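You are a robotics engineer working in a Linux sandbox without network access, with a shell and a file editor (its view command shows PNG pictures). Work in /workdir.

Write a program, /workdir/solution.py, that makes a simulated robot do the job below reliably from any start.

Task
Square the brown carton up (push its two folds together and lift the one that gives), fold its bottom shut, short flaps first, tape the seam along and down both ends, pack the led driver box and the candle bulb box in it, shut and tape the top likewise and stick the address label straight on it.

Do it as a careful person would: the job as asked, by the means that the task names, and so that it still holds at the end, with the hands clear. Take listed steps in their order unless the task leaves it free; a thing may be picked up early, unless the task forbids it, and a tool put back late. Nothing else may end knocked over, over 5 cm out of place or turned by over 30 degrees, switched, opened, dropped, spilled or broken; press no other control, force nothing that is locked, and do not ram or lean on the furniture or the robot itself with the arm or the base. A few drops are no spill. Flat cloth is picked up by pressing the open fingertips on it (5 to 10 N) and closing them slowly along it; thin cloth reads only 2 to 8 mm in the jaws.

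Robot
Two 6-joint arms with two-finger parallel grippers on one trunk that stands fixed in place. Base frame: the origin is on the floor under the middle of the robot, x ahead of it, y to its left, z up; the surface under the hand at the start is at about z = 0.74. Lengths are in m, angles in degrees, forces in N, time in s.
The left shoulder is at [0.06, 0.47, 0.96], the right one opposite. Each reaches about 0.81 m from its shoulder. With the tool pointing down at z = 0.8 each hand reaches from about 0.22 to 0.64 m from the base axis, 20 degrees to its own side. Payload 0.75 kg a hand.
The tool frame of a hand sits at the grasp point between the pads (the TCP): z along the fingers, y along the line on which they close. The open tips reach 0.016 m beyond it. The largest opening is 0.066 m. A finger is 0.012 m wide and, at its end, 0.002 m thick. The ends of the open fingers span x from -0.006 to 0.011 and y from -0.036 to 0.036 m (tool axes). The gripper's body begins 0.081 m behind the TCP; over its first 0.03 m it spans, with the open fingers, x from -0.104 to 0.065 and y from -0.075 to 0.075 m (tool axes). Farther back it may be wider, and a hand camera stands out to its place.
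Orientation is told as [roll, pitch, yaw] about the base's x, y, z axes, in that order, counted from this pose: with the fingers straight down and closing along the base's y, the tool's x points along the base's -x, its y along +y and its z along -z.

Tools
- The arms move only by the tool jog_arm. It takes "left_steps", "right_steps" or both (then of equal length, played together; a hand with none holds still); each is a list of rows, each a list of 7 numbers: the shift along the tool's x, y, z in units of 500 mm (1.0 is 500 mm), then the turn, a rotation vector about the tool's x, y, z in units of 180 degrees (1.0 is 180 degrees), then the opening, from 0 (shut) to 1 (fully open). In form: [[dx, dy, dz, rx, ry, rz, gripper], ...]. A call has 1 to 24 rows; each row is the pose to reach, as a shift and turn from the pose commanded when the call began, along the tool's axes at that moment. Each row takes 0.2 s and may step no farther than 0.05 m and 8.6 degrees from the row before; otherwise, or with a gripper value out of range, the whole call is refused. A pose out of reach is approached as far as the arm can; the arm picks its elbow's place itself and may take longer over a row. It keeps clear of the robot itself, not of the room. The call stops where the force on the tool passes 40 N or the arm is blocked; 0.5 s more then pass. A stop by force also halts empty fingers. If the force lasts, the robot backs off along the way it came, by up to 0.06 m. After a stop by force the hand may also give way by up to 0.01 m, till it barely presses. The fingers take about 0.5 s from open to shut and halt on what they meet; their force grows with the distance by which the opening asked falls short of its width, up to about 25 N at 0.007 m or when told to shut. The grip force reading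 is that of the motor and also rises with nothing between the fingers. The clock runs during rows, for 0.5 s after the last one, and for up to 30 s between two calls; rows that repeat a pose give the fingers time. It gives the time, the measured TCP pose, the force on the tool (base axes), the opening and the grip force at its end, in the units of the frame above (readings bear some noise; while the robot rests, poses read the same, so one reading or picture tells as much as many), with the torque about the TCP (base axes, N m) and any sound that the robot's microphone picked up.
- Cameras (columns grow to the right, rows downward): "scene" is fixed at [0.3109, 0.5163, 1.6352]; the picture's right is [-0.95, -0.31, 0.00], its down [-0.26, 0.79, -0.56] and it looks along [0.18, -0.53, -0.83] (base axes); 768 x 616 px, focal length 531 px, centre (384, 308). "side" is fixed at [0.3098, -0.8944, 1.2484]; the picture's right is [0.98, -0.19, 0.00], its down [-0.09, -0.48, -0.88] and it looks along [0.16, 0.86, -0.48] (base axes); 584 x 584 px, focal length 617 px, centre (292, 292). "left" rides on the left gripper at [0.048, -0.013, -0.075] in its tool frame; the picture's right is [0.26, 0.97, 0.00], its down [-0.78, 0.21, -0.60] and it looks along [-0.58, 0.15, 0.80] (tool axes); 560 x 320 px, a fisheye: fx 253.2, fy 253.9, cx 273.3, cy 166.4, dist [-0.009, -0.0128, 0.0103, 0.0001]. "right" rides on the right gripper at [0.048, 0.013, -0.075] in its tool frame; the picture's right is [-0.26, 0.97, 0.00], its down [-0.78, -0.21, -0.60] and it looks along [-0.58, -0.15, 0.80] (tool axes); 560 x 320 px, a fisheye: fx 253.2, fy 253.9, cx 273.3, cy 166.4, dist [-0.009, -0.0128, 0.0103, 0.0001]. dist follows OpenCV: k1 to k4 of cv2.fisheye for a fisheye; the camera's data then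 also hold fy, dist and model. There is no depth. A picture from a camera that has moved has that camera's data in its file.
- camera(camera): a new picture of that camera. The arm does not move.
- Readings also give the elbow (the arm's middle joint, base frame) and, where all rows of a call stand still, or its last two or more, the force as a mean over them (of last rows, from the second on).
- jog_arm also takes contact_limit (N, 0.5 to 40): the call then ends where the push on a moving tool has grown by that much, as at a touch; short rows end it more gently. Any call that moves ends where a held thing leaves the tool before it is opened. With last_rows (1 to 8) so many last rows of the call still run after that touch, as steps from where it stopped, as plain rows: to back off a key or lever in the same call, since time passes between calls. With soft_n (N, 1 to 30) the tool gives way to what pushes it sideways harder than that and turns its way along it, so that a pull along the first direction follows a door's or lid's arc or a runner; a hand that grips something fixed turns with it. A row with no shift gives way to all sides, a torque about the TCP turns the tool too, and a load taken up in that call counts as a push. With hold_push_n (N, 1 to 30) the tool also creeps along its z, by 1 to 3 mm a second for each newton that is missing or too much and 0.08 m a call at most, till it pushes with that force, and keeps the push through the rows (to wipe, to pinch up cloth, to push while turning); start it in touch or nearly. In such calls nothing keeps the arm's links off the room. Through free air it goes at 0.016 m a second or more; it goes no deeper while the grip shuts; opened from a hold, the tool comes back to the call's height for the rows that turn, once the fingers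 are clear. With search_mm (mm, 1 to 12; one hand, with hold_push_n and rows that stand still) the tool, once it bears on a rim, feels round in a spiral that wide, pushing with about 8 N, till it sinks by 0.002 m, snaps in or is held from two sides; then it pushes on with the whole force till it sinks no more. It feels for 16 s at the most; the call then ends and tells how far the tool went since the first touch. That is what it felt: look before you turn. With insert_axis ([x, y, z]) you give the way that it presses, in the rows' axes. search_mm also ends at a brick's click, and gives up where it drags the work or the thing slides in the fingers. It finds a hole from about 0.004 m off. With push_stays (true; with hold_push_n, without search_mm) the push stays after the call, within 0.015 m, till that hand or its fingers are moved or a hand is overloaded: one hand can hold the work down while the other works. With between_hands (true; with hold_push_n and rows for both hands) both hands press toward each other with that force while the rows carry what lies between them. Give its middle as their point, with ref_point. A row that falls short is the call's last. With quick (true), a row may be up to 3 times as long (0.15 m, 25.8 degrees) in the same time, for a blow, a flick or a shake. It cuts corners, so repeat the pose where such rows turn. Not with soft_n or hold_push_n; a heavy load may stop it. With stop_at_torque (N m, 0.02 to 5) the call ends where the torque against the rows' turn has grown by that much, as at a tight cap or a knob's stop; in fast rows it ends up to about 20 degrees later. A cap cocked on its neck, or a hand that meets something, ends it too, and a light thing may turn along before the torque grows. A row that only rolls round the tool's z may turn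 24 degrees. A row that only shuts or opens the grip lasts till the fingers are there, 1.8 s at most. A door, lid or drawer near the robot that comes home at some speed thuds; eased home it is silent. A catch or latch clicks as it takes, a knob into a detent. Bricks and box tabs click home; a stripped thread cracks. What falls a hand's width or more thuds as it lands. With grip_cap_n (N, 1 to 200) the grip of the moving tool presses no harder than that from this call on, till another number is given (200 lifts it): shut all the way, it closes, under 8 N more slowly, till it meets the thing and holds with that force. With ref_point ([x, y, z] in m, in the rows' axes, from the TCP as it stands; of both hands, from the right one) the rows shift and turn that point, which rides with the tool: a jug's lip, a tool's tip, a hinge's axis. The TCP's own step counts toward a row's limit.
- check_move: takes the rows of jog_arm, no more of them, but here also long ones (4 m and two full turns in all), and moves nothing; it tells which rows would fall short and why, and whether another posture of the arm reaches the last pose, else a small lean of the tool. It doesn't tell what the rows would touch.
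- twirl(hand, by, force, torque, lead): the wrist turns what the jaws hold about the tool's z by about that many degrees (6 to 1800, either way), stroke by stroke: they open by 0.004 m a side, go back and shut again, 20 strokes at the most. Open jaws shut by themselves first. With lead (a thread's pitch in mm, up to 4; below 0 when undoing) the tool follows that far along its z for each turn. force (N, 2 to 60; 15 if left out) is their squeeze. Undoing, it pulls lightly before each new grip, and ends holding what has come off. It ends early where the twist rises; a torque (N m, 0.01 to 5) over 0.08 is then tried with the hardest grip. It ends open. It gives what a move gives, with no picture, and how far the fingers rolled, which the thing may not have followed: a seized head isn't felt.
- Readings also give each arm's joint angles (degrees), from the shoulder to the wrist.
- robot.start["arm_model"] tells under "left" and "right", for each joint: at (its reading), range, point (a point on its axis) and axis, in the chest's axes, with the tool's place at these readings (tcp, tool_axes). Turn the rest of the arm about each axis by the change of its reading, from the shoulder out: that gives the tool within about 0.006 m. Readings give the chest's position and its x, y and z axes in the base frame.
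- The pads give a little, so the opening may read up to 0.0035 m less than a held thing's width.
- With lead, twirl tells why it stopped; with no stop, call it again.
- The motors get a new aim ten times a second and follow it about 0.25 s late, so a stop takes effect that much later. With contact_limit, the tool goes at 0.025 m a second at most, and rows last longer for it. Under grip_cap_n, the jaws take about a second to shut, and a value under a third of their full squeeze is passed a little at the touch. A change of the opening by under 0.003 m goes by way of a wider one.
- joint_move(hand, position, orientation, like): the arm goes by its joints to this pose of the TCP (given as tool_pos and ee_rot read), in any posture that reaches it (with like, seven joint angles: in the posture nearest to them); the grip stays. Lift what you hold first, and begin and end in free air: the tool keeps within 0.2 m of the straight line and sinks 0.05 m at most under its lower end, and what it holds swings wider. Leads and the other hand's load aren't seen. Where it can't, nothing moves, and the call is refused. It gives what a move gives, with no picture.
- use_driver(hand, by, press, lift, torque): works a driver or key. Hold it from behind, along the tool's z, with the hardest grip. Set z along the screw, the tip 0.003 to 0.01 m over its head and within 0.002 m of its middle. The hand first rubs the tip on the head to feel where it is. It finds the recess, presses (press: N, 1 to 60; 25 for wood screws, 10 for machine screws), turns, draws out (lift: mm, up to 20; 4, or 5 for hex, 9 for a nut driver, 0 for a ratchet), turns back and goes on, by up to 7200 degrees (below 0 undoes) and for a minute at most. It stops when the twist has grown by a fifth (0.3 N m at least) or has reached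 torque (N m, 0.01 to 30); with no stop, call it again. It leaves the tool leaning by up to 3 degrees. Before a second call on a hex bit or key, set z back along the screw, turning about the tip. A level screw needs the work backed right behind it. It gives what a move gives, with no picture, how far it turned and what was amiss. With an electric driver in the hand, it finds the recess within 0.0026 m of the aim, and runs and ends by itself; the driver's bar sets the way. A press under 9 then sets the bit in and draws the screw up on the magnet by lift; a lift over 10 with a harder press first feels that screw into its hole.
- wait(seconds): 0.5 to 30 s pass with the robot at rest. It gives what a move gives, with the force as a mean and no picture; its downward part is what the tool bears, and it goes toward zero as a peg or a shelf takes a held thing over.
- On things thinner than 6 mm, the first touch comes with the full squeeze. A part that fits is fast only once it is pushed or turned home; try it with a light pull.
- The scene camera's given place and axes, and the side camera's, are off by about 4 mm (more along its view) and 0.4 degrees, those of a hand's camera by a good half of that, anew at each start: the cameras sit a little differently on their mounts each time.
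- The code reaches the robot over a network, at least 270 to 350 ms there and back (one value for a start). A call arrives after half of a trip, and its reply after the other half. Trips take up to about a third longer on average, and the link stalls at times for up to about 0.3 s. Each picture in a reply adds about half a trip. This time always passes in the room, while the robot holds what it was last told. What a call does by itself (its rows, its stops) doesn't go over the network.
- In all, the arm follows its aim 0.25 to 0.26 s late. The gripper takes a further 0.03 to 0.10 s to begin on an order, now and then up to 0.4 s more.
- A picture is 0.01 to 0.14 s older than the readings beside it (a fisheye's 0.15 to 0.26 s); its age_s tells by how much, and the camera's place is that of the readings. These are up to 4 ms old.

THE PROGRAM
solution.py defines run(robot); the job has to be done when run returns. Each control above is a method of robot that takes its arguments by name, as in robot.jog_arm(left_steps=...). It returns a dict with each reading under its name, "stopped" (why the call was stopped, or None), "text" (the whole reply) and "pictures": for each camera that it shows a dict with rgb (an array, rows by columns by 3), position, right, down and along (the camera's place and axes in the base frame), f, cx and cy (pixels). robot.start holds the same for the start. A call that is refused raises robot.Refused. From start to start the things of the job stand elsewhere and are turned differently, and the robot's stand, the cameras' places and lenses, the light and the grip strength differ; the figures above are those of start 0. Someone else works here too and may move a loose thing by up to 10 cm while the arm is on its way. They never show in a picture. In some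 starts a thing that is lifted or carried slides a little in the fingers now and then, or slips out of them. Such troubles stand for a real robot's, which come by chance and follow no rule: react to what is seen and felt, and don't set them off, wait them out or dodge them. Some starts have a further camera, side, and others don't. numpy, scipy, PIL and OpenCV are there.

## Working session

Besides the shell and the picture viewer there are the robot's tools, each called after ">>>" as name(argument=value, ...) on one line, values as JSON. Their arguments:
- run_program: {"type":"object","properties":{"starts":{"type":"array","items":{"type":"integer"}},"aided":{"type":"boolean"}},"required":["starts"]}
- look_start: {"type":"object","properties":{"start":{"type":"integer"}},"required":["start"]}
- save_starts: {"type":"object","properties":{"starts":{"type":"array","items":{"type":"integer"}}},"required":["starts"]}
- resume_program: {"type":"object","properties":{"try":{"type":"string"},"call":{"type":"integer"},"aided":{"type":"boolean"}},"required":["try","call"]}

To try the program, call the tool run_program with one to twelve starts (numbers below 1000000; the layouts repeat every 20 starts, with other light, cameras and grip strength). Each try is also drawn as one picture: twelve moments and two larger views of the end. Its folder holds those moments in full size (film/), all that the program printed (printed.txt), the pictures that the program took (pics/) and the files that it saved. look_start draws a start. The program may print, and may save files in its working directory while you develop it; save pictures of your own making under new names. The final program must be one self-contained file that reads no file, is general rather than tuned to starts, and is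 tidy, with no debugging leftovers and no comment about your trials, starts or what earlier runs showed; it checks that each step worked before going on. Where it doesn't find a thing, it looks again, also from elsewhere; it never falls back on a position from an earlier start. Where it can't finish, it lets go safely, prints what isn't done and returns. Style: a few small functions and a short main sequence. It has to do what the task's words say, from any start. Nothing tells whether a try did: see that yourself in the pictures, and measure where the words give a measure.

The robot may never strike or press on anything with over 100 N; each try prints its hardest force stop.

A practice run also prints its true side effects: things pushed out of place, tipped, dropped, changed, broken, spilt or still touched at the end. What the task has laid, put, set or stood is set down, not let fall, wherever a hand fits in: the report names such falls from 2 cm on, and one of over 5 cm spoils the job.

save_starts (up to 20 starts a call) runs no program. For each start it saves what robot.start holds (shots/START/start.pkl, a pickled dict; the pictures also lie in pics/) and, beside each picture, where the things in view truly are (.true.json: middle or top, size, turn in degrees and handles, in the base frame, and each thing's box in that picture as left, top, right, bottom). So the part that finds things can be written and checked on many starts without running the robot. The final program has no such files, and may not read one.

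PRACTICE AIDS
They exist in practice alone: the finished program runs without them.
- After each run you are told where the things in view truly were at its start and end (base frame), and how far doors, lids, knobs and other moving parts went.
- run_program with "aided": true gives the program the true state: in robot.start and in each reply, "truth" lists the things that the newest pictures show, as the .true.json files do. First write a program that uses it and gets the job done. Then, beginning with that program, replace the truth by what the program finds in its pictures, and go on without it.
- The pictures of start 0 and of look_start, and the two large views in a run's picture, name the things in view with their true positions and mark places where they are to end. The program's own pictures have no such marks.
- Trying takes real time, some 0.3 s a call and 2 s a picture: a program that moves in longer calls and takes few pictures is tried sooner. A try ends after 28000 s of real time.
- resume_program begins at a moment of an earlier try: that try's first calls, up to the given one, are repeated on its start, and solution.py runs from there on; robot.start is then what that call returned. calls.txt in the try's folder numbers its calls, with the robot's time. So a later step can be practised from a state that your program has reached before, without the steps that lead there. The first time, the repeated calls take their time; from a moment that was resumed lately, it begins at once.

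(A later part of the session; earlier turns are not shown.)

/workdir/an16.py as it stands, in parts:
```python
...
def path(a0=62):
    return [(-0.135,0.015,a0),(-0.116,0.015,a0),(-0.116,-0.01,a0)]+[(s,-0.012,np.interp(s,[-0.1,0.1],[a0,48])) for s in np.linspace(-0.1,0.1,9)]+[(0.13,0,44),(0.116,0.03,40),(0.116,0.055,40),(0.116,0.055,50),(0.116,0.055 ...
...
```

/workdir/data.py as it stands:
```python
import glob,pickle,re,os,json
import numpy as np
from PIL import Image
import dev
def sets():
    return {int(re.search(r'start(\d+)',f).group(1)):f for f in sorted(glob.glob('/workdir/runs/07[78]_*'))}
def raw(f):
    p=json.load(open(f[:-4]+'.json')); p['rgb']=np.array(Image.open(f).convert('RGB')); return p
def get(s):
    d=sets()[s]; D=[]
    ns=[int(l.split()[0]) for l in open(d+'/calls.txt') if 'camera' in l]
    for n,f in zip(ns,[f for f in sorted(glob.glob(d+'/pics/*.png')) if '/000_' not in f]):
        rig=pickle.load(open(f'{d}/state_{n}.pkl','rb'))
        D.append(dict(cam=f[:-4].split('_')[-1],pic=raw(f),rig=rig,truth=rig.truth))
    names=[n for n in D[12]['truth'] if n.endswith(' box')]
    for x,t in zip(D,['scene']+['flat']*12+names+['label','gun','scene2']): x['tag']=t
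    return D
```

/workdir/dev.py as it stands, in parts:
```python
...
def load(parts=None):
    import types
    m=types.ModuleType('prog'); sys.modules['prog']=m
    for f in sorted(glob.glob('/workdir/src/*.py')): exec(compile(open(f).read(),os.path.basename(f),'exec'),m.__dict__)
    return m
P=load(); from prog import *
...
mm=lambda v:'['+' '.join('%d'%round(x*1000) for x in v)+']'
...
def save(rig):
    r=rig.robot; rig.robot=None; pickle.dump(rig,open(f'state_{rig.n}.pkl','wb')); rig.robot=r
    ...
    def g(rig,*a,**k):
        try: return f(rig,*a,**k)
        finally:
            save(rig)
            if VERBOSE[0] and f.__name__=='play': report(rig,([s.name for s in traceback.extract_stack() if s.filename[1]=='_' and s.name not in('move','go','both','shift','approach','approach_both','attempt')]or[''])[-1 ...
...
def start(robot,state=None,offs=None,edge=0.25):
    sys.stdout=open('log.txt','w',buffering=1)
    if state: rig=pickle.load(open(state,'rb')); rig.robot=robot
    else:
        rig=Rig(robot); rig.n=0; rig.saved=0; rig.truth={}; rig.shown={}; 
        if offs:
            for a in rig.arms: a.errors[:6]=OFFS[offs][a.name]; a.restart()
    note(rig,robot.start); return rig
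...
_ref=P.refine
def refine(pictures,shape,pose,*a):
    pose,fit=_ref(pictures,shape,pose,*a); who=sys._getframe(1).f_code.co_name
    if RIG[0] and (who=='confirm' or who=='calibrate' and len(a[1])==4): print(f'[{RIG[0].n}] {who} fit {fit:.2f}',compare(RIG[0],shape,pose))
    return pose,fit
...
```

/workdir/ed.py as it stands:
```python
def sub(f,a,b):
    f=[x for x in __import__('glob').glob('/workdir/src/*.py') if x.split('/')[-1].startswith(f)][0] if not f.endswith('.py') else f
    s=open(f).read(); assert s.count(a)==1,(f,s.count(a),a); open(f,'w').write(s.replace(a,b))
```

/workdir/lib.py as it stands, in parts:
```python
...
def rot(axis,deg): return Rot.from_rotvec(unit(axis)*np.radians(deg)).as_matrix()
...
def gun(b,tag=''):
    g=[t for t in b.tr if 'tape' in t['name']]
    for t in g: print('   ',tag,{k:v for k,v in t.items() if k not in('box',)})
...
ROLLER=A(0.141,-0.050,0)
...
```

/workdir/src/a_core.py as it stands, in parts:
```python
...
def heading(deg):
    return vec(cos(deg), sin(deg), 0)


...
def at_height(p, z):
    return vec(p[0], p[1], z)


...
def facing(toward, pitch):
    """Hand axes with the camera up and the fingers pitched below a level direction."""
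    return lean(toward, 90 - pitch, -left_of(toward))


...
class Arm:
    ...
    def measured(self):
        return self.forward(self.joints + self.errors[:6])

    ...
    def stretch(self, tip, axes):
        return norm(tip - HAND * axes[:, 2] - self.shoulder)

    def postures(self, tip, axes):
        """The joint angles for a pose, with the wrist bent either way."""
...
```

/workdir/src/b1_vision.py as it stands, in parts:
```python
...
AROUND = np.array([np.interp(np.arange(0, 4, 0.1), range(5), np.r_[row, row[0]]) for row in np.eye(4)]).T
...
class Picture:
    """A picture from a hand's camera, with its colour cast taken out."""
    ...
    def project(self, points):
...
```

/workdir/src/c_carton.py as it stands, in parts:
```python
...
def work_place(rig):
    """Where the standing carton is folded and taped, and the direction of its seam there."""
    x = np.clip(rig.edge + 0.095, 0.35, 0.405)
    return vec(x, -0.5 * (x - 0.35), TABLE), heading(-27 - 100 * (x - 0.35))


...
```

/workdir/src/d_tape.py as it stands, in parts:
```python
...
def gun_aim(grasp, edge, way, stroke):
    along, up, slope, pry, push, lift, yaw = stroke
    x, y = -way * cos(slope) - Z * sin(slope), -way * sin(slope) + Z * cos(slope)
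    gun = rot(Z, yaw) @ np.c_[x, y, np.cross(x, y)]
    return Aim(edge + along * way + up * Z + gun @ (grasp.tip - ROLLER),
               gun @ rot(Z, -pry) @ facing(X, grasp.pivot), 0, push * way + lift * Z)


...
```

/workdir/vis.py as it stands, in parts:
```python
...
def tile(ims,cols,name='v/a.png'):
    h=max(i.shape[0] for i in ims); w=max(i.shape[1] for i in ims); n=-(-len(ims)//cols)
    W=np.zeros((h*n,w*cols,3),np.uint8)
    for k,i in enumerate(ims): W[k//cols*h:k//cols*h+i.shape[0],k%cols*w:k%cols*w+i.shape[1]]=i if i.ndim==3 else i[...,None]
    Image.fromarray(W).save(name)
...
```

```bash
cd /workdir && cat runs/081_start10/log.txt | sed 's/ c\[.*piv/ piv/' | cut -c1-170 | head -70
```

```text
from (0.0, '/workdir/runs/080_start10/state_211.pkl')
[211] == 9 tape the bottom  t=556
[215] see carton fit 0.96 true [352, -8, -27, -3, 103, 103, 46, 47] err [-1, -3, 1] ang [-3, 95, 95, 45, 41]
[222] see tape g fit 0.92 true [660, -474, -3] err [-8, -3, 0]
[225] confirm fit 0.73 true [660, -474, -3] err [-5, -3, 0]
[229] lifted R[504 -490 1023] e[0 -1 -5] w21.8 piv37 pry-1.1 al91 roller[682 -513 959] tip[-46 -20 -16]
[234] clear R[475 -53 1106] e[-1 2 -3] w21.8 piv37 pry-0.3 al77 roller[-32 -57 4] tip[-47 -15 -10]
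[236] (-0.013, -0.047, 78) R[461 -52 1062] e[5 -7 0] w25.4 piv39 pry9.5 al80 roller[-15 -47 -42] tip[-49 -18 -10]
[239] (-0.006, 0.019, 68) R[416 -24 1121] e[-4 4 -3] w21.8 piv41 pry-0.0 al71 roller[12 -46 13] tip[-52 -15 -13]
[242] clear R[478 -56 1104] e[2 -1 -5] w21.8 piv42 pry-0.4 al78 roller[-38 -39 -10] tip[-56 -15 -14]
[244] (-0.013, -0.047, 78) R[456 -48 1063] e[0 -2 0] w26.1 piv44 pry11.2 al80 roller[-11 -29 -56] tip[-60 -18 -14]
[247] (-0.006, 0.019, 68) R[422 -28 1121] e[2 0 -3] w21.8 piv47 pry1.2 al69 roller[-8 -17 2] tip[-63 -14 -20]
[250] clear R[477 -56 1107] e[1 -1 -2] w21.8 piv48 pry-0.1 al77 roller[-40 -35 -16] tip[-65 -15 -20]
[252] (-0.013, -0.047, 78) R[453 -45 1064] e[-3 1 2] w25.4 piv50 pry11.5 al79 roller[-14 -27 -62] tip[-67 -19 -20]
[255] (-0.006, 0.019, 68) R[421 -27 1118] e[1 1 -6] w21.8 piv54 pry1.9 al69 roller[-11 -11 -7] tip[-70 -16 -23]
[258] clear R[478 -56 1103] e[2 0 -6] w21.8 piv51 pry-1.6 al79 roller[-35 25 -23] tip[-70 -16 -23]
[260] (-0.013, -0.047, 78) R[453 -44 1063] e[-3 2 1] w25.0 piv51 pry10.3 al80 roller[-9 25 -65] tip[-73 -19 -23]
[263] (-0.006, 0.019, 68) R[419 -26 1120] e[-1 2 -4] w21.8 piv44 pry2.3 al69 roller[-12 -3 -10] tip[-75 -16 -24]
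tape the bottom: the tape does not stick on the far wall
[281] see carton fit 0.96 true [349, -7, -27, -3, 103, 103, 53, 53] err [-2, -3, 1] ang [-2, 95, 95, 49, 47]
[288] see tape g fit 0.92 true [679, -467, 5] err [-8, -3, 0]
[292] confirm fit 0.72 true [679, -467, 5] err [-5, -4, 0]
[296] lifted R[526 -488 1024] e[0 1 -4] w21.8 piv36 pry-0.8 al91 roller[-429 291 38] tip[-47 -20 -14]
[301] clear R[472 -55 1102] e[-1 1 -7] w21.8 piv32 pry-0.6 al77 roller[-30 -80 5] tip[-50 -15 -4]
[303] (-0.013, -0.047, 78) R[464 -58 1063] e[11 -11 1] w23.8 piv33 pry6.6 al82 roller[-16 -73 -37] tip[-52 -17 -4]
[306] (-0.006, 0.019, 68) R[413 -24 1120] e[-4 4 -4] w21.8 piv36 pry-0.7 al71 roller[15 -67 16] tip[-53 -15 -6]
[309] clear R[474 -57 1106] e[2 0 -3] w21.8 piv36 pry-0.9 al78 roller[-34 -66 -1] tip[-53 -15 -6]
[311] (-0.013, -0.047, 78) R[458 -53 1064] e[5 -6 2] w27.3 piv37 pry9.1 al81 roller[-14 -60 -45] tip[-56 -17 -6]
[314] (-0.006, 0.019, 68) R[419 -28 1120] e[2 0 -4] w21.8 piv38 pry0.9 al69 roller[-3 -59 11] tip[-57 -14 -7]
[317] clear R[474 -58 1104] e[2 -1 -5] w21.8 piv40 pry-0.2 al77 roller[-38 -71 -4] tip[-58 -15 -8]
[319] (-0.013, -0.047, 78) R[453 -47 1064] e[1 -1 2] w25.7 piv41 pry10.2 al79 roller[-12 -70 -48] tip[-60 -17 -8]
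[322] (-0.006, 0.019, 68) R[418 -29 1122] e[1 0 -2] w21.8 piv45 pry1.2 al68 roller[-8 -53 7] tip[-63 -15 -11]
[325] clear R[475 -57 1105] e[3 -1 -4] w21.8 piv45 pry-0.6 al78 roller[-39 -9 -18] tip[-63 -14 -11]
[327] (-0.013, -0.047, 78) R[452 -49 1062] e[0 -2 0] w25.4 piv47 pry10.2 al80 roller[-11 -1 -62] tip[-65 -17 -11]
[330] (-0.006, 0.019, 68) R[419 -30 1120] e[3 -1 -4] w21.8 piv47 pry0.8 al69 roller[-9 0 -4] tip[-68 -14 -13]
tape the bottom: the tape does not stick on the far wall
[348] see carton fit 0.96 true [344, -9, -30, -3, 103, 103, 54, 54] err [-2, -3, 0] ang [-3, 95, 95, 49, 48]
[355] see tape g fit 0.92 true [694, -467, 5] err [-9, -3, 0]
[359] confirm fit 0.72 true [694, -467, 5] err [-5, -3, 0]
[363] lifted R[540 -489 1025] e[0 0 -3] w21.8 piv36 pry-0.8 al91 roller[-451 276 37] tip[-48 -20 -13]
[368] clear R[464 -63 1102] e[0 2 -7] w21.8 piv36 pry-0.3 al77 roller[-33 -62 -2] tip[-50 -15 -9]
[370] (-0.013, -0.047, 78) R[456 -64 1063] e[11 -10 1] w23.4 piv37 pry6.3 al82 roller[-14 -58 -42] tip[-52 -16 -8]
[373] (-0.006, 0.019, 68) R[410 -34 1121] e[0 0 -3] w21.8 piv40 pry0.2 al70 roller[2 -46 12] tip[-54 -14 -12]
[376] clear R[466 -66 1106] e[2 -1 -3] w21.8 piv40 pry-0.5 al78 roller[-37 -47 -4] tip[-53 -15 -12]
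[378] (-0.013, -0.047, 78) R[445 -58 1061] e[0 -4 -1] w26.5 piv43 pry11.6 al80 roller[-14 -33 -54] tip[-57 -18 -12]
  >> 380 heard: rip
[381] (-0.006, 0.019, 68) R[411 -35 1121] e[1 -1 -3] w21.8 piv46 pry0.6 al69 roller[-6 -21 4] tip[-60 -15 -17]
  >> 382 heard: rip
[383] (0.09, 0.011, 58) R[297 31 1103] e[-2 0 -3] w28.1 piv50 pry15.5 al49 roller[52 -8 11] tip[-65 -18 -18]
  >> 388 heard: snap
[389] (-0.01, 0.011, 44) R[164 106 1081] e[-6 1 -3] w27.3 piv50 pry14.6 al38 roller[-33 -5 10] tip[-66 -16 -18]
[395] (0.012, -0.05, 24) R[113 136 976] e[4 -5 1] w26.9 piv62 pry-17.3 al34 roller[21 44 -93] tip[-74 -8 -25]
[409] (-0.1, 0.08, 60) R[290 37 1176] e[2 0 -5] w22.6 piv53 pry-7.5 al64 roller[-93 9 51] tip[-73 -11 -24]
DONE t=1072
```

```bash
cd /workdir && cat vis.py pv.py | head -60; cat src/b1_vision.py
```

```text
from lib import *
import cv2
from PIL import Image
class Cam:
    def __init__(s,p):
        s.rgb=np.asarray(p['rgb']); s.p=np.array(p['position'],float)
        M=np.c_[p['right'],p['down'],p['along']]; U,_,V=np.linalg.svd(M); s.R=U@V
        s.f=A(p['f'],p.get('fy',p['f'])); s.c=A(p['cx'],p['cy']); s.k=np.array(p['dist']) if p.get('model')=='fisheye' else None
    def moved(s,x):
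        import copy; c=copy.copy(s); c.p=s.p+x[:3]; c.R=Rot.from_rotvec(x[3:6]).as_matrix()@s.R; return c
    def proj(s,P):
        d=(np.asarray(P)-s.p)@s.R
        if s.k is None: return s.c+s.f*d[...,:2]/np.maximum(d[...,2:],1e-3)-0.5
        r=np.linalg.norm(d[...,:2],axis=-1,keepdims=True)+1e-12; t=np.arctan2(r,d[...,2:]); t2=np.minimum(t*t,2.0)
        return s.c+s.f*d[...,:2]/r*t*(1+t2*(s.k[0]+t2*(s.k[1]+t2*(s.k[2]+t2*s.k[3]))))-0.5
    def ray(s,uv):
        m=(np.asarray(uv,float)+0.5-s.c)/s.f
        if s.k is None: d=np.concatenate([m,np.ones_like(m[...,:1])],-1)
        else:
            r=np.linalg.norm(m,axis=-1,keepdims=True)+1e-12; t=r.copy()
            for _ in range(6): t2=t*t; t=r/(1+t2*(s.k[0]+t2*(s.k[1]+t2*(s.k[2]+t2*s.k[3]))))
            d=np.concatenate([m/r*np.sin(t),np.cos(t)],-1)
        return (d/np.linalg.norm(d,axis=-1,keepdims=True))@s.R.T
    def onz(s,uv,z):
        d=s.ray(uv); return s.p+d*((z-s.p[2])/d[...,2:])
    def rect(s,o,ex,ey,w,h,res,img=None):
        a,b=np.meshgrid((np.arange(round(w/res))+.5)*res-w/2,h/2-(np.arange(round(h/res))+.5)*res)
        uv=s.proj(o+a[...,None]*ex+b[...,None]*ey).astype(np.float32)
        return cv2.remap(s.rgb if img is None else img,uv[...,0],uv[...,1],cv2.INTER_CUBIC)
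def loadpic(f):
    p=json.load(open(f[:-4]+'.json')); p['rgb']=np.array(Image.open(f).convert('RGB')); return p
def tile(ims,cols,name='v/a.png'):
    h=max(i.shape[0] for i in ims); w=max(i.shape[1] for i in ims); n=-(-len(ims)//cols)
    W=np.zeros((h*n,w*cols,3),np.uint8)
    for k,i in enumerate(ims): W[k//cols*h:k//cols*h+i.shape[0],k%cols*w:k%cols*w+i.shape[1]]=i if i.ndim==3 else i[...,None]
    Image.fromarray(W).save(name)
def flat_truth(T):
    c=T['brown carton']; a=np.radians(c['yaw']); u=A(np.cos(a),np.sin(a),0)
    return A(*c['centre'][:2],0.74)+0.07*u,u,np.cross(Z,u)
from scipy.ndimage import map_coordinates, gaussian_filter1d
def seg(a,b,n,m=0.008):
    a,b=A(*a),A(*b); L=np.linalg.norm(b-a); t=np.linspace(m,L-m,max(2,int(L/0.01)))/L
    return a+t[:,None]*(b-a),np.tile(A(*n),(len(t),1))
def flat_edges():
    E=[]
    for s in (1,-1):
        E+=[seg((-.167,s*.1185,.007),(-.032,s*.1185,.012),(0,s,0)),seg((-.026,s*.1212,.0125),(.168,s*.1212,.0125),(0,s,0)),
            seg((-.167,s*.05,.007),(-.167,s*.1185,.007),(-1,0,0)),seg((.168,s*.05,.0125),(.168,s*.121,.0125),(1,0,0)),
            seg((-.032,s*.05,.012),(-.032,s*.1185,.012),(1,0,0)),seg((-.026,s*.05,.0125),(-.026,s*.121,.0125),(-1,0,0))]
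    E+=[seg((-.171,-.047,.007),(-.171,.047,.007),(-1,0,0)),seg((.171,-.047,.0125),(.171,.047,.0125),(1,0,0))]
    return np.vstack([e[0] for e in E]),np.vstack([e[1] for e in E])
def find_edges(cam,F,P,T,N,rng,valid=None,thr=4):
    uv=cam.proj(P); t=cam.proj(P+T*1e-3)-uv; n=t[:,::-1]*[1,-1]; n/=np.linalg.norm(n,axis=1,keepdims=True)+1e-12
    n*=np.sign(((cam.proj(P+N*1e-3)-uv)*n).sum(1))[:,None]
    s=np.arange(-rng-2,rng+2.01,0.5); Q=uv[:,None]+s[None,:,None]*n[:,None]
    pr=map_coordinates(F,[Q[...,1],Q[...,0]],order=1,mode='nearest')
    g=-gaussian_filter1d(pr,1.6,axis=1,order=1)*2
    ok=map_coordinates(np.ones(F.shape,np.float32) if valid is None else valid.astype(np.float32),[Q[...,1],Q[...,0]],order=0,cval=0)>0.5
    g=g*ok; g[:,:4]=0; g[:,-4:]=0
    k=np.clip((g*(1-0.5*(s/(rng+2))**2)).argmax(1),1,len(s)-2); i=np.arange(len(P))


# ---------------------------------------------------------------- pictures

TABLE_COLOUR = vec(130, 158, 164)
COLOURS = {
    "table": lambda h, s, v: (h > 160) & (h < 204) & (s > 0.09) & (s < 0.45) & (v > 0.15),
    "card": lambda h, s, v: (h > 10) & (h < 62) & (s > 0.1) & (v > 0.12) & ((h < 42) | (s < 0.33)),
    "lit card": lambda h, s, v: (h > 10) & (h < 62) & (s > 0.08) & (v > 0.45) & ((h < 42) | (s < 0.33)),
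    "orange": lambda h, s, v: (h > 12) & (h < 45) & (s > 0.5) & (v > 0.15),
    "yellow": lambda h, s, v: (h > 42) & (h < 75) & (s > np.where(v > 0.7, 0.17, 0.3)) & (v > 0.25),
    "blue": lambda h, s, v: (h > 204) & (h < 238) & (s > np.where(v > 0.6, 0.17, 0.36)) & (v > 0.22),
    "white": lambda h, s, v: (s < np.where((h > 120) & (h < 204), 0.08, 0.17)) & (v > 0.65),
    "grey": lambda h, s, v: (h > 204) & (h < 320) & (s < 0.36) & (v < 0.6),
}
GLOSSY = "yellow", "blue"
# What the open fingers hide in the left hand's picture, in pixels; the right hand's is its mirror image.
FINGERS = np.array([[(209, 88), (0, 92), (0, 320), (132, 320)], [(347, 126), (560, 212), (560, 320), (372, 320)]])
# Spreads points evenly round a face with four corners.
AROUND = np.array([np.interp(np.arange(0, 4, 0.1), range(5), np.r_[row, row[0]]) for row in np.eye(4)]).T
GRID = np.moveaxis(np.mgrid[0.15:0.9:0.01, -0.7:0.6:0.01, :1], 0, 3)[:, :, 0]


class Picture:
    """A picture from a hand's camera, with its colour cast taken out."""

    def __init__(self, arm, data):
        self.arm, self.joints = arm, arm.joints
        self.focal, self.middle, self.dist = vec(data["f"], data["fy"]), vec(data["cx"], data["cy"]), data["dist"]
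        tip, axes = arm.forward(arm.joints)
        self.mount = axes.T @ (data["position"] - tip), axes.T @ np.c_[data["right"], data["down"], data["along"]]
        rgb = cv2.GaussianBlur(np.float32(data["rgb"]), (0, 0), 0.8)
        r, g, b = np.moveaxis(rgb, 2, 0)
        table = rgb[(r < 0.93 * g) & (b > 0.9 * g) & (b < 1.16 * g) & (g > 70)]
        gain = TABLE_COLOUR / np.median(table, 0) if len(table) > 2000 else np.ones(3)
        self.rgb = np.float32(np.minimum(rgb * gain / gain.min(), 255))
        self.hsv = np.moveaxis(cv2.cvtColor(self.rgb / 255, cv2.COLOR_RGB2HSV), 2, 0)
        self.free = np.ones(r.shape, np.float32)
        cv2.fillPoly(self.free, np.int32((FINGERS - (280, 0)) * (arm.side, 1) + (280, 0)), 0)
        self.maps = {}

    def project(self, points):
        errors = self.arm.errors
        tip, axes = self.arm.forward(self.joints + errors[:6])
        seen = (points - tip - axes @ (self.mount[0] + errors[6:9] / 1000)) @ (axes @ rot(errors[9:]) @ self.mount[1])
        off = np.linalg.norm(seen[..., :2], axis=-1, keepdims=True) + 1e-9
        angle = np.arctan2(off, seen[..., 2:])
        stretch = np.polyval([*self.dist[::-1], 1], np.minimum(angle ** 2, 2))
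        return self.middle - 0.5 + self.focal * seen[..., :2] / off * angle * stretch

    def evidence(self, colour):
        """A map that is 1 on the colour, -1 on the bare table, and in between where it may be hidden."""
        if colour not in self.maps:
            kinds = [COLOURS[name](*self.hsv) for name in (colour, "white", "table", "grey")]
            glare = 0.6 if colour in GLOSSY else 0
            self.maps[colour] = np.float32(np.select(kinds, [1, glare, -1, -0.4]) * self.free)
        return self.maps[colour]

    def cover(self, faces, rim=0):
        """A map that is 1 where the faces would show and -1 in a rim round them."""
        mask = np.zeros_like(self.free)
        outlines = np.int32(4 * self.project(AROUND[::2] @ faces))
        if rim:
            cv2.polylines(mask, outlines, True, -1, 2 * rim, shift=2)
        for outline in outlines:
            cv2.fillPoly(mask, [outline], 1, shift=2)
        return mask

    def outline(self, colour, faces, reach):
        """Looks for the faces' outline: which of their points lie on it, and its place and normal there."""
        pixels = self.project(AROUND @ faces)
        step = (np.roll(pixels, -1, 1) - pixels).reshape(-1, 2)
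        length = np.linalg.norm(step, axis=1)
        pixels, normal = pixels.reshape(-1, 2), step[:, ::-1] * (1, -1) / (length[:, None] + 1e-9)
        mask = cv2.morphologyEx(self.cover(faces), cv2.MORPH_CLOSE, np.ones((7, 7), np.uint8))
        outward = np.round(sample(mask, pixels - 2.5 * normal) - sample(mask, pixels + 2.5 * normal))
        stride = np.ceil(4 / (length + 0.1))
        nth = np.arange(len(pixels)) % 10
        index = np.flatnonzero((outward != 0) & (nth > 0) & (nth % stride == stride // 2))
        normal = normal[index] * outward[index, None]
        offsets = np.arange(-reach - 3, reach + 3.1, 0.5)
        lines = pixels[index, None] + offsets[:, None] * normal[:, None]
        change = np.linalg.norm([gaussian_filter1d(sample(self.rgb[..., c], lines), 1.2, order=1) for c in range(3)],
                                axis=0)[:, 6:-6]
        evidence, free = sample(self.evidence(colour), lines), sample(self.free, lines) > 0.99
        fall = np.maximum(evidence[:, :-12] - evidence[:, 12:], 0) * free[:, :-12] * free[:, 12:]
        best = np.argmax(change * fall * (1 - 0.5 * (offsets[6:-6] / reach) ** 2), axis=1)
        peak = change ** 2 * (np.abs(np.arange(change.shape[1]) - best[:, None]) <= 3)
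        place = peak @ offsets[6:-6] / (peak.sum(1) + 1e-9)
        visible = free[:, len(offsets) // 2]
        place[(change * fall)[np.arange(len(index)), best] < 2.5] = np.nan
        return index[visible], (pixels[index] + place[:, None] * normal)[visible], normal[visible]


def sample(image, pixels):
    return map_coordinates(image, [pixels[..., 1], pixels[..., 0]], order=1)


# ---------------------------------------------------------------- fitting shapes to pictures

# parts gives {colour: faces}; it takes the angles, which are expected within spread of these values.
# A search begins at each of the starts: a yaw and the angles.
Shape = namedtuple("Shape", "name parts angles spread starts", defaults=((), (), np.arange(0, 360, 24)[:, None]))


def placed(shape, pose):
    """The shape's parts at a pose: x and y in mm, the yaw, and the shape's own angles."""
    shift, turn = vec(*pose[:2] / 1000, TABLE), rot(Z, pose[2])
    return {colour: shift + faces @ turn.T for colour, faces in shape.parts(*pose[3:]).items()}


def match(pictures, shape, pose):
    """How well the shape covers its colours, with the table round it."""
    return sum(np.vdot(picture.cover(faces, 4), picture.evidence(colour))
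               for colour, faces in placed(shape, pose).items() for picture in pictures)


def coloured(pictures, shape, pose):
    """Whether the shape shows its colours: 1 if it does, less if they are scant."""
    seen = np.concatenate([picture.evidence(colour)[picture.cover(faces) * picture.free > 0]
                           for colour, faces in placed(shape, pose).items() for picture in pictures])
    return np.clip(min(5 * np.sum(seen == 1), 1.8 * np.sum(seen)) / max(len(seen), 300), 0, 1)


def climb(pictures, shape, pose, sizes):
    """Shifts the pose in steps of those sizes for as long as it matches better."""
    best = match(pictures, shape, pose)
    steps = block_diag(2 * rot(Z, pose[2])[:2, :2].T, np.diag([1, *np.ones(len(shape.angles)) * 0.6]))[:4]
    start = pose
    for size, step in product(sizes, (*steps, *-steps)):
        while np.abs(pose + size * step - start)[2:].max() < 25:
            score = match(pictures, shape, pose + size * step)
            if score <= best:
                break
            best, pose = score, pose + size * step
    return best, pose


def search(pictures, shape):
    """The likeliest rough poses of the shape, wherever it is on the table."""
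    colour, faces = next(iter(shape.parts(*shape.angles).items()))
    grid = GRID + (TABLE + faces[..., 2].mean()) * Z
    votes = sum(sample(picture.evidence(colour), picture.project(grid)) for picture in pictures)
    size = 60 * faces[..., :2].reshape(-1, 2).std(0).mean()
    votes = gaussian_filter(votes, size) - 0.7 * gaussian_filter(votes, 2.5 * size)
    peaks = votes == maximum_filter(votes, 7)
    for spot in grid[peaks][np.argsort(-votes[peaks])[:3]]:
        found = []
        for start in shape.starts:
            shift = spot - placed(shape, vec(0, 0, *start))[colour].mean((0, 1))
            found.append(climb(pictures, shape, vec(*1000 * shift[:2], *start), (10, 6)))
        for _, pose in sorted(found, key=lambda entry: -entry[0])[:4]:
            yield climb(pictures, shape, pose, (6, 3, 3, 1.5))[1]


def refine(pictures, shape, pose, arms=(), reaches=(10, 6, 4, 3)):
    """Fits the pose, and the errors of those arms, to outlines; also tells how well it fits, 0 to 1."""
    def misses(values):
        for arm, errors in zip(arms, values[len(pose):].reshape(-1, 12)):
            arm.errors = errors
        parts = placed(shape, values[:len(pose)])
        return np.concatenate([np.sum((picture.project((AROUND @ parts[colour]).reshape(-1, 3)[index]) - found)
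                                      * normal, axis=1) for picture, colour, index, found, normal in outlines])

    values = np.concatenate([pose, *[arm.errors for arm in arms]])
    expected = np.concatenate([pose[:3], shape.angles, np.zeros(12 * len(arms))])
    stiffness = block_diag(np.diag(vec(30, 30, 15, *shape.spread) ** -2), *[arm.error_stiffness() for arm in arms])
    for reach in reaches:
        outlines = [(picture, colour, *picture.outline(colour, faces, reach))
                    for colour, faces in placed(shape, values[:len(pose)]).items() for picture in pictures]
        miss = misses(values)
        seen = ~np.isnan(miss)
        slopes = np.array([(misses(values + 0.01 * e) - miss)[seen] / 0.01 for e in np.eye(len(values))]).T
        step = np.zeros(len(values))
        for _ in range(8):
            weights = 0.15 / (1 + ((miss[seen] + slopes @ step) / (0.3 * reach)) ** 2)
            step = np.linalg.solve(slopes.T * weights @ slopes + stiffness,
                                   stiffness @ (expected - values) - slopes.T * weights @ miss[seen])
        values = values + step
    miss, pose = misses(values), values[:len(pose)]
    return pose, np.sum(np.abs(miss) < 2) / max(len(miss), 25) * coloured(pictures, shape, pose)


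def recognise(pictures, shape):
    """The pose of the shape in the pictures, and how well it fits there."""
    return max((refine(pictures, shape, pose) for pose in search(pictures, shape)), key=lambda fit: fit[1])
```

```bash
cd /workdir && python3 - <<'E'
import pickle,numpy as np,cv2
ims=[pickle.load(open(f'runs/081_start10/held_{n}.pkl','rb'))['pic']['rgb'] for n in (229,234,236,263,383,395)]
im=np.vstack([np.hstack(ims[i:i+2]) for i in (0,2,4)])
cv2.imwrite('v/a.png',im[...,::-1])
E
```

```text
(no output)
```

View /workdir/v/a.png

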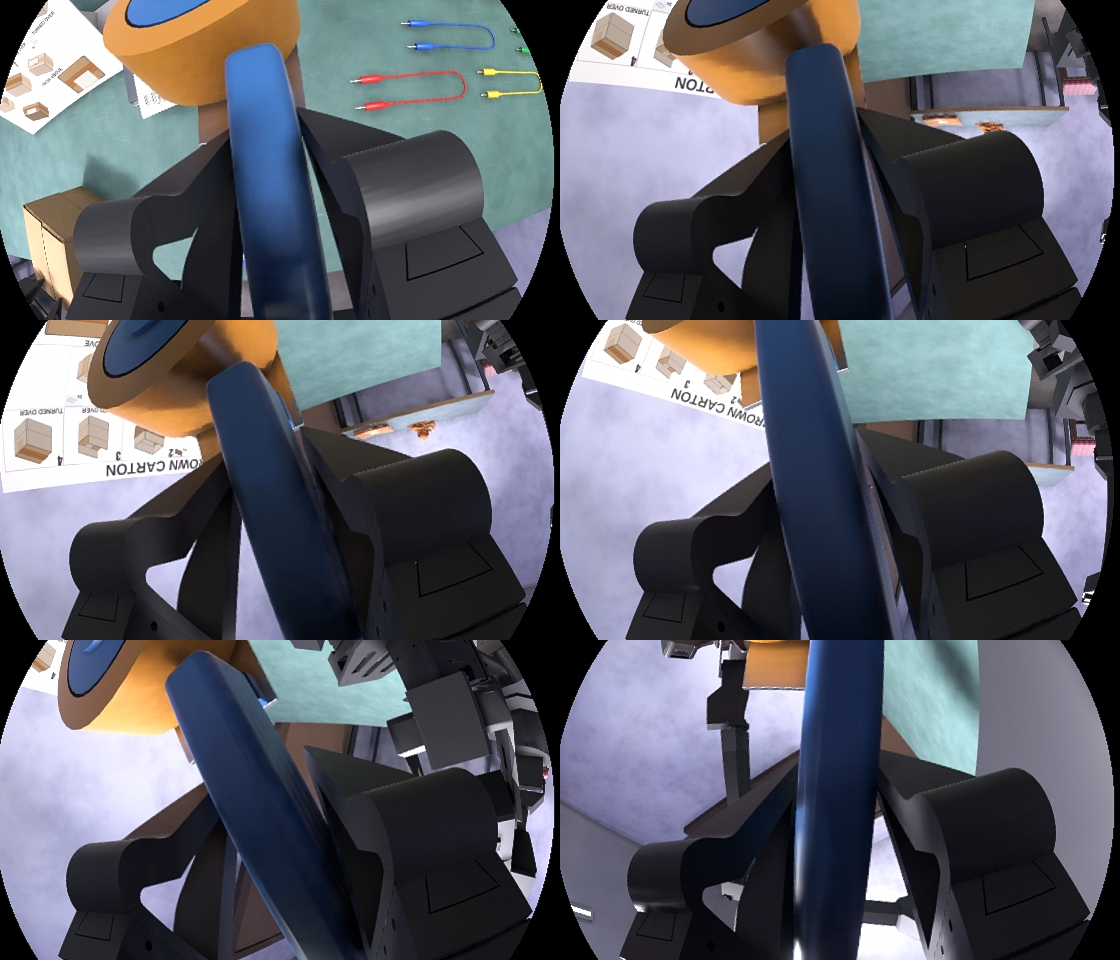

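```bash
cd /workdir && python3 - <<'E'
from ed import sub
B1='/workdir/src/b1_vision.py'
sub(B1,'''# parts gives {colour: faces}; it takes the angles, which are expected within spread of these values.
# A search begins at each of the starts: a yaw and the angles.
Shape = namedtuple("Shape", "name parts angles spread starts", defaults=((), (), np.arange(0, 360, 24)[:, None]))


def placed(shape, pose):
    """The shape's parts at a pose: x and y in mm, the yaw, and the shape's own angles."""
    shift, turn = vec(*pose[:2] / 1000, TABLE), rot(Z, pose[2])
    return {colour: shift + faces @ turn.T for colour, faces in shape.parts(*pose[3:]).items()}
''','''def on_table(pose):
    """The origin and the axes of a shape from its x and y in mm and its yaw."""
    return vec(*pose[:2] / 1000, TABLE), rot(Z, pose[2])


# A pose is three numbers that place reads, and the shape's own angles, which are expected within spread
# of the values given. parts takes those and gives {colour: faces}. A search begins at each of the starts.
Shape = namedtuple("Shape", "name parts angles spread starts place",
                   defaults=((), (), np.arange(0, 360, 24)[:, None], on_table))


def placed(shape, pose):
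    origin, axes = shape.place(pose)
    return {colour: origin + faces @ axes.T for colour, faces in shape.parts(*pose[3:]).items()}
''')
E
cat > t7.py <<'E'
from dev import *
import cv2
from vis import tile
def in_hand(arm,pose):
    tip,axes=arm.measured(); gun=axes@rot(Z,pose[4])@facing(X,pose[2]).T@rot(Z,pose[3])
    return tip-gun@vec(pose[0]/1000,-0.017,0.029+pose[1]/1000),gun
ims=[]
for d in sys.argv[1:]:
  for f in sorted(glob.glob(f'runs/{d}*/held_*.pkl')):
    h=pickle.load(open(f,'rb')); n=int(f[:-4].split('_')[-1]); rig=pickle.load(open(os.path.dirname(f)+f'/state_{n-1}.pkl','rb')); arm=rig.right
    pic=Picture(arm,h['pic']); tip,piv,pry,G,ro=h['hold']
    shape=GUN._replace(parts=lambda *a:GUN.parts(),angles=(0,0),spread=(4,3),place=partial(in_hand,arm))
    t=time.time(); best=max((P._ref([pic],shape,vec(-55,-15,p,0,0),(),(24,16,10,6,4)) if 0 else refine([pic],shape,vec(-55,-15,p,0,0),(),(24,16,10,6,4)) for p in (30,40,50)),key=lambda r:r[1])
    pose,fit=best; o,g=in_hand(arm,pose); e=G.T@(o+g@(ROLLER+0.029*Z)-ro)
    print(n,'T',mm(tip),round(piv),round(pry),'fit %.2f'%fit,pose.round().astype(int),'roller err',mm(e),'%.1fs'%(time.time()-t))
    im=np.ascontiguousarray(h['pic']['rgb']).copy()
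    for c,faces in placed(shape,pose).items(): cv2.polylines(im,np.int32(pic.project(AROUND@faces)),True,(255,255,255) if c=='blue' else (255,0,0),1)
    ims.append(im)
tile([ims[i] for i in np.linspace(0,len(ims)-1,4).astype(int)],2)
E
python3 t7.py 081
```

```text
229 T [-46 -20 -16] 37 -1 fit 0.84 [-47 -12  37   0  -1] roller err [2 1 -6] 0.1s
234 T [-47 -15 -10] 37 0 fit 0.40 [-46 -13  36  -1  -2] roller err [-1 2 1] 0.1s
236 T [-49 -18 -10] 39 10 fit 0.39 [-47 -14  40   2 -11] roller err [-2 1 11] 0.1s
239 T [-52 -15 -13] 41 0 fit 0.45 [-50 -17  39  -1  -2] roller err [-2 3 1] 0.1s
242 T [-56 -15 -14] 42 0 fit 0.42 [-56 -16  41  -1  -2] roller err [0 3 1] 0.1s
244 T [-60 -18 -14] 44 11 fit 0.36 [-60 -18  46   2 -14] roller err [0 5 10] 0.1s
247 T [-63 -14 -20] 47 1 fit 0.57 [-63 -21  48  -1  -3] roller err [0 4 6] 0.1s
250 T [-65 -15 -20] 48 0 fit 0.56 [-68 -20  45  -3  -4] roller err [4 5 -8] 0.1s
252 T [-67 -19 -20] 50 12 fit 0.20 [-51 -19  61   2  -1] roller err [-30 -30 33] 0.1s
255 T [-70 -16 -23] 54 2 fit 0.27 [-58 -32  58   0   3] roller err [-19 -17 24] 0.1s
258 T [-70 -16 -23] 51 -2 fit 0.49 [-59 -29  55  -5   3] roller err [-17 -19 17] 0.1s
260 T [-73 -19 -23] 51 10 fit 0.11 [-60   5  56   4  -1] roller err [-17 -20 -10] 0.1s
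263 T [-75 -16 -24] 44 2 fit 0.21 [-53 -19  46  -6   0] roller err [-29 -25 2] 0.1s
296 T [-47 -20 -14] 36 -1 fit 0.81 [-48  -9  36   0  -1] roller err [2 0 -6] 0.1s
301 T [-50 -15 -4] 32 -1 fit 0.30 [-48  -7  30  -1  -1] roller err [-1 3 -3] 0.1s
303 T [-52 -17 -4] 33 7 fit 0.41 [-52  -4  34   7   0] roller err [1 3 4] 0.1s
306 T [-53 -15 -6] 36 -1 fit 0.43 [-52  -9  35  -1  -1] roller err [-1 3 0] 0.1s
309 T [-53 -15 -6] 36 -1 fit 0.46 [-54  -7  36  -1  -1] roller err [1 6 2] 0.1s
311 T [-56 -17 -6] 37 9 fit 0.45 [-53 -10  38   5  -5] roller err [-4 -1 8] 0.1s
314 T [-57 -14 -7] 38 1 fit 0.49 [-57 -10  38   0  -2] roller err [0 3 2] 0.1s
317 T [-58 -15 -8] 40 0 fit 0.44 [-58  -9  39  -1  -1] roller err [0 3 -2] 0.1s
319 T [-60 -17 -8] 41 10 fit 0.38 [-59 -11  42   3 -11] roller err [-1 3 6] 0.1s
322 T [-63 -15 -11] 45 1 fit 0.45 [-61 -15  45  -1  -3] roller err [-3 0 5] 0.1s
325 T [-63 -14 -11] 45 -1 fit 0.59 [-63 -13  46  -2  -2] roller err [0 4 5] 0.1s
327 T [-65 -17 -11] 47 10 fit 0.23 [-52 -26  47   7   3] roller err [-17 -19 14] 0.1s
330 T [-68 -14 -13] 47 1 fit 0.62 [-69 -15  47   0  -1] roller err [1 5 3] 0.1s
363 T [-48 -20 -13] 36 -1 fit 0.85 [-49 -10  36  -1  -2] roller err [0 -1 -2] 0.1s
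368 T [-50 -15 -9] 36 0 fit 0.43 [-51  -9  35   1   0] roller err [2 6 -2] 0.1s
370 T [-52 -16 -8] 37 6 fit 0.52 [-52  -9  38   6  -2] roller err [1 3 4] 0.1s
373 T [-54 -14 -12] 40 0 fit 0.49 [-53 -14  39  -1  -2] roller err [-1 3 1] 0.1s
376 T [-53 -15 -12] 40 0 fit 0.38 [-52 -15  39  -2  -2] roller err [-1 3 1] 0.1s
378 T [-57 -18 -12] 43 12 fit 0.39 [-57 -15  44   3 -12] roller err [0 1 9] 0.1s
381 T [-60 -15 -17] 46 1 fit 0.51 [-60 -20  47  -3  -4] roller err [-2 1 10] 0.1s
383 T [-65 -18 -18] 50 16 fit 0.11 [-54 -18  58   2  -4] roller err [-25 -34 29] 0.1s
389 T [-66 -16 -18] 50 15 fit 0.13 [-69  -7  26   3  -4] roller err [-20 -31 -96] 0.1s
395 T [-74 -8 -25] 62 -17 fit 0.09 [-51  -4  36  -8   3] roller err [-38 30 -105] 0.1s
409 T [-73 -11 -24] 53 -7 fit 0.21 [-48 -27  63  -7   1] roller err [-32 3 35] 0.1s
```

View /workdir/v/a.png

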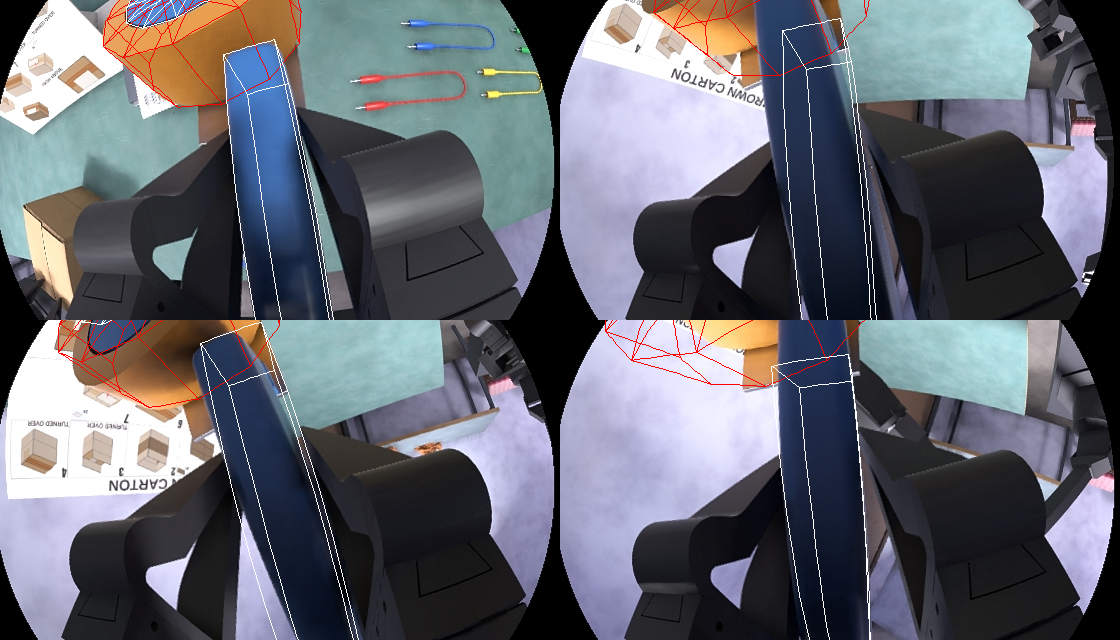

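```bash
cd /workdir && cat > t8.py <<'E'
from dev import *
st=pickle.load(open('shots/10/start.pkl','rb')); arm=Arm('right',st)
BODY=np.array([[-.035,.075,-.097],[-.035,-.075,-.097],[.025,.075,-.097],[.025,-.075,-.097],[.065,0.02,-.095],[.065,-0.02,-.095],[-.11,.02,-.094],[-.11,-.02,-.094],[-.11,0,-.146],[0,0,-.2]])
def check(c,u,piv,h):
    way=-u; far,near=[at_height(c,h)+s*0.1037*way+0.0037*Z for s in(-1,1)]; g=Grasp(vec(-0.05,-0.016,-0.012),piv); out=[]
    for e,s in((far,(-0.03,0.025,66)),(far,(-0.03,-0.02,76)),(far,(-0.013,-0.047,76)),(far,(-0.012,0,74)),(far,(0,0.018,64)),(near,(-0.01,0.011,44)),(near,(0.026,-0.022,24)),(near,(0.012,-0.05,24)),(near,(0.012,-0.058,60))):
        a=gun_aim(g,e,way,Stroke(*s,0)); L=arm.stretch(a.tip,a.axes)
        q=arm.postures(a.tip,a.axes)[0] if L<0.6 else np.zeros(6)+50
        B=a.tip+BODY@a.axes.T
        out.append((L,min((q-LOW).min(),(HIGH-q).min()),abs(q[4]),B[:,2].min(),q))
    return out
if __name__=='__main__':
  for edge in (0.245,0.295):
    class R: pass
    R.edge=edge; c,u=work_place(R)
    for piv in (36,28,20):
      for h in (INVERTED,UPRIGHT):
        o=check(c,u,piv,h); print(edge,piv,round(h,2),'L',[round(x[0]*1e3) for x in o],'margin',round(min(x[1] for x in o)),'q4',round(min(x[2] for x in o)),'low %.3f'%min(x[3] for x in o))
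  for piv in (36,28,20):
    for x in (0.31,0.35,0.395):
      r=sorted((max(o[0] for h in(INVERTED,UPRIGHT) for o in check(vec(x,y,0),heading(a),piv,h)),y,a) for y in np.arange(-0.14,0.03,0.02) for a in range(-45,11,5))
      print(piv,x,[(round(a*1e3),round(b,2).item(),c) for a,b,c in r[:2]],[[(round(a*1e3),round(b,2).item(),c) for a,b,c in r if b>lim][0] for lim in(-0.09,-0.05,-0.01)])
E
python3 t8.py
```

```text
0.245 36 0.91 L [549, 542, 524, 546, 539, 577, 605, 591, 541] margin 12 q4 50 low 0.931
0.245 36 0.84 L [511, 508, 492, 510, 502, 551, 596, 585, 516] margin 6 q4 40 low 0.863
0.245 28 0.91 L [577, 570, 553, 575, 568, 606, 635, 621, 571] margin 20 q4 50 low 0.935
0.245 28 0.84 L [539, 536, 521, 538, 531, 581, 625, 614, 546] margin 20 q4 50 low 0.867
0.245 20 0.91 L [605, 599, 581, 603, 596, 635, 663, 649, 600] margin 20 q4 50 low 0.939
0.245 20 0.84 L [568, 564, 549, 567, 560, 610, 654, 643, 575] margin 20 q4 50 low 0.871
0.295 36 0.91 L [554, 548, 530, 551, 543, 578, 605, 591, 543] margin 12 q4 50 low 0.931
0.295 36 0.84 L [516, 514, 498, 515, 507, 552, 596, 585, 518] margin 6 q4 41 low 0.863
0.295 28 0.91 L [582, 576, 558, 580, 572, 607, 634, 621, 573] margin 20 q4 50 low 0.935
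0.295 28 0.84 L [545, 542, 526, 544, 536, 582, 625, 614, 547] margin 20 q4 50 low 0.867
0.295 20 0.91 L [610, 604, 587, 608, 601, 636, 663, 649, 602] margin 20 q4 50 low 0.939
0.295 20 0.84 L [573, 570, 555, 573, 565, 611, 654, 643, 577] margin 20 q4 50 low 0.871
36 0.31 [(456, -0.14, -20), (465, -0.14, -15)] [(493, -0.08, -15), (515, -0.04, -15), (540, 0.0, -15)]
36 0.35 [(473, -0.14, -25), (481, -0.12, -25)] [(509, -0.08, -20), (530, -0.04, -20), (555, 0.0, -20)]
36 0.395 [(495, -0.14, -30), (503, -0.12, -30)] [(530, -0.08, -25), (550, -0.04, -25), (580, 0.0, -25)]
28 0.31 [(481, -0.14, -20), (488, -0.14, -15)] [(518, -0.08, -15), (541, -0.04, -15), (566, 0.0, -15)]
28 0.35 [(498, -0.14, -25), (505, -0.14, -20)] [(534, -0.08, -20), (556, -0.04, -20), (585, 0.0, -20)]
28 0.395 [(520, -0.14, -30), (528, -0.14, -25)] [(555, -0.08, -25), (577, -0.04, -25), (607, 0.0, -20)]
20 0.31 [(505, -0.14, -20), (511, -0.14, -15)] [(543, -0.08, -15), (567, -0.04, -15), (593, 0.0, -15)]
20 0.35 [(523, -0.14, -25), (529, -0.14, -20)] [(560, -0.08, -20), (583, -0.04, -20), (614, 0.0, -15)]
20 0.395 [(546, -0.14, -30), (552, -0.14, -25)] [(581, -0.08, -25), (604, -0.04, -25), (633, 0.0, -20)]
```

```bash
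cd /workdir && python3 - <<'E'
import pickle,numpy as np
L=pickle.load(open('/workdir/LAY.pkl','rb'))
print(list(L[0].keys()))
for k in sorted(L):
    g=L[k]['address label']; c=g['centre']; a=np.radians(g['yaw']+90); t=np.array(c[:2])-0.057*np.array([np.cos(a),np.sin(a)]); print(k,L[k]['edge'],np.round(c[:2],2),round(g['yaw']),'tip',t.round(2),end=' | ')
print(L[15]['label feeder'], L[15]['blue tape gun'])
E
```

```text
['brown carton', 'led driver box', 'brown carton inside', 'candle bulb box', 'address label', 'brown carton left top flap', 'brown carton left wall', 'brown carton front top flap', 'brown carton left bottom flap', 'label feeder', 'brown carton front bottom flap', 'brown carton back top flap', 'brown carton back wall', 'brown carton back bottom flap', 'red banana plug', 'carton leaflet', 'red patch lead', 'blue banana plug', 'blue tape gun', 'yellow banana plug', 'edge']
0 0.295 [ 0.59 -0.22] -106 tip [ 0.53 -0.21] | 1 0.195 [ 0.61 -0.3 ] -93 tip [ 0.56 -0.3 ] | 2 0.245 [ 0.53 -0.28] -105 tip [ 0.47 -0.27] | 3 0.245 [ 0.6  -0.23] -93 tip [ 0.54 -0.23] | 4 0.245 [ 0.59 -0.11] -117 tip [ 0.54 -0.08] | 5 0.195 [ 0.57 -0.34] -96 tip [ 0.51 -0.34] | 6 0.245 [ 0.56 -0.2 ] -97 tip [ 0.51 -0.19] | 7 0.245 [ 0.61 -0.15] -95 tip [ 0.56 -0.15] | 8 0.245 [ 0.58 -0.32] -79 tip [ 0.52 -0.33] | 9 0.245 [ 0.61 -0.17] -110 tip [ 0.55 -0.15] | 10 0.245 [ 0.62 -0.3 ] -84 tip [ 0.57 -0.31] | 11 0.245 [ 0.6  -0.19] -62 tip [ 0.55 -0.22] | 12 0.295 [ 0.66 -0.16] -88 tip [ 0.61 -0.16] | 13 0.245 [ 0.56 -0.16] -116 tip [ 0.51 -0.13] | 14 0.195 [ 0.57 -0.11] -95 tip [ 0.51 -0.11] | 15 0.245 [ 0.53 -0.1 ] -124 tip [ 0.48 -0.07] | 16 0.245 [ 0.56 -0.11] -97 tip [ 0.5  -0.11] | 17 0.295 [ 0.64 -0.14] -96 tip [ 0.58 -0.14] | 18 0.245 [ 0.56 -0.09] -66 tip [ 0.5  -0.11] | 19 0.245 [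 0.6  -0.19] -85 tip [ 0.54 -0.2 ] | {'name': 'label feeder', 'centre': [0.554, -0.115, 0.777], 'size': [0.12, 0.118, 0.075], 'yaw': -124.0, 'tilt': 0, 'foot_top_z': [0.74, 0.815]} {'centre': [0.66, -0.474, 0.769], 'yaw': -3}
```

```bash
cd /workdir && ls runs/081_start10/ | head -20 | tr '\n' ' '; ls runs/081_start10/film; python3 - <<'E'
from PIL import Image
im=Image.open('/workdir/runs/081_start10/film.png'); print(im.size)
w,h=im.size; im.crop((0,int(h*0.55),w,h)).resize((1100,int(1100*h*0.45/w))).save('/workdir/v/a.png')
E
```

```text
calls.txt film film.png held_229.pkl held_234.pkl held_236.pkl held_239.pkl held_242.pkl held_244.pkl held_247.pkl held_250.pkl held_252.pkl held_255.pkl held_258.pkl held_260.pkl held_263.pkl held_296.pkl held_301.pkl held_303.pkl held_306.pkl 00_0s.png
01_42s.png
02_83s.png
03_108s.png
04_173s.png
05_243s.png
06_351s.png
07_485s.png
08_669s.png
09_787s.png
10_923s.png
11_1072s.png
(1280, 1000)
```

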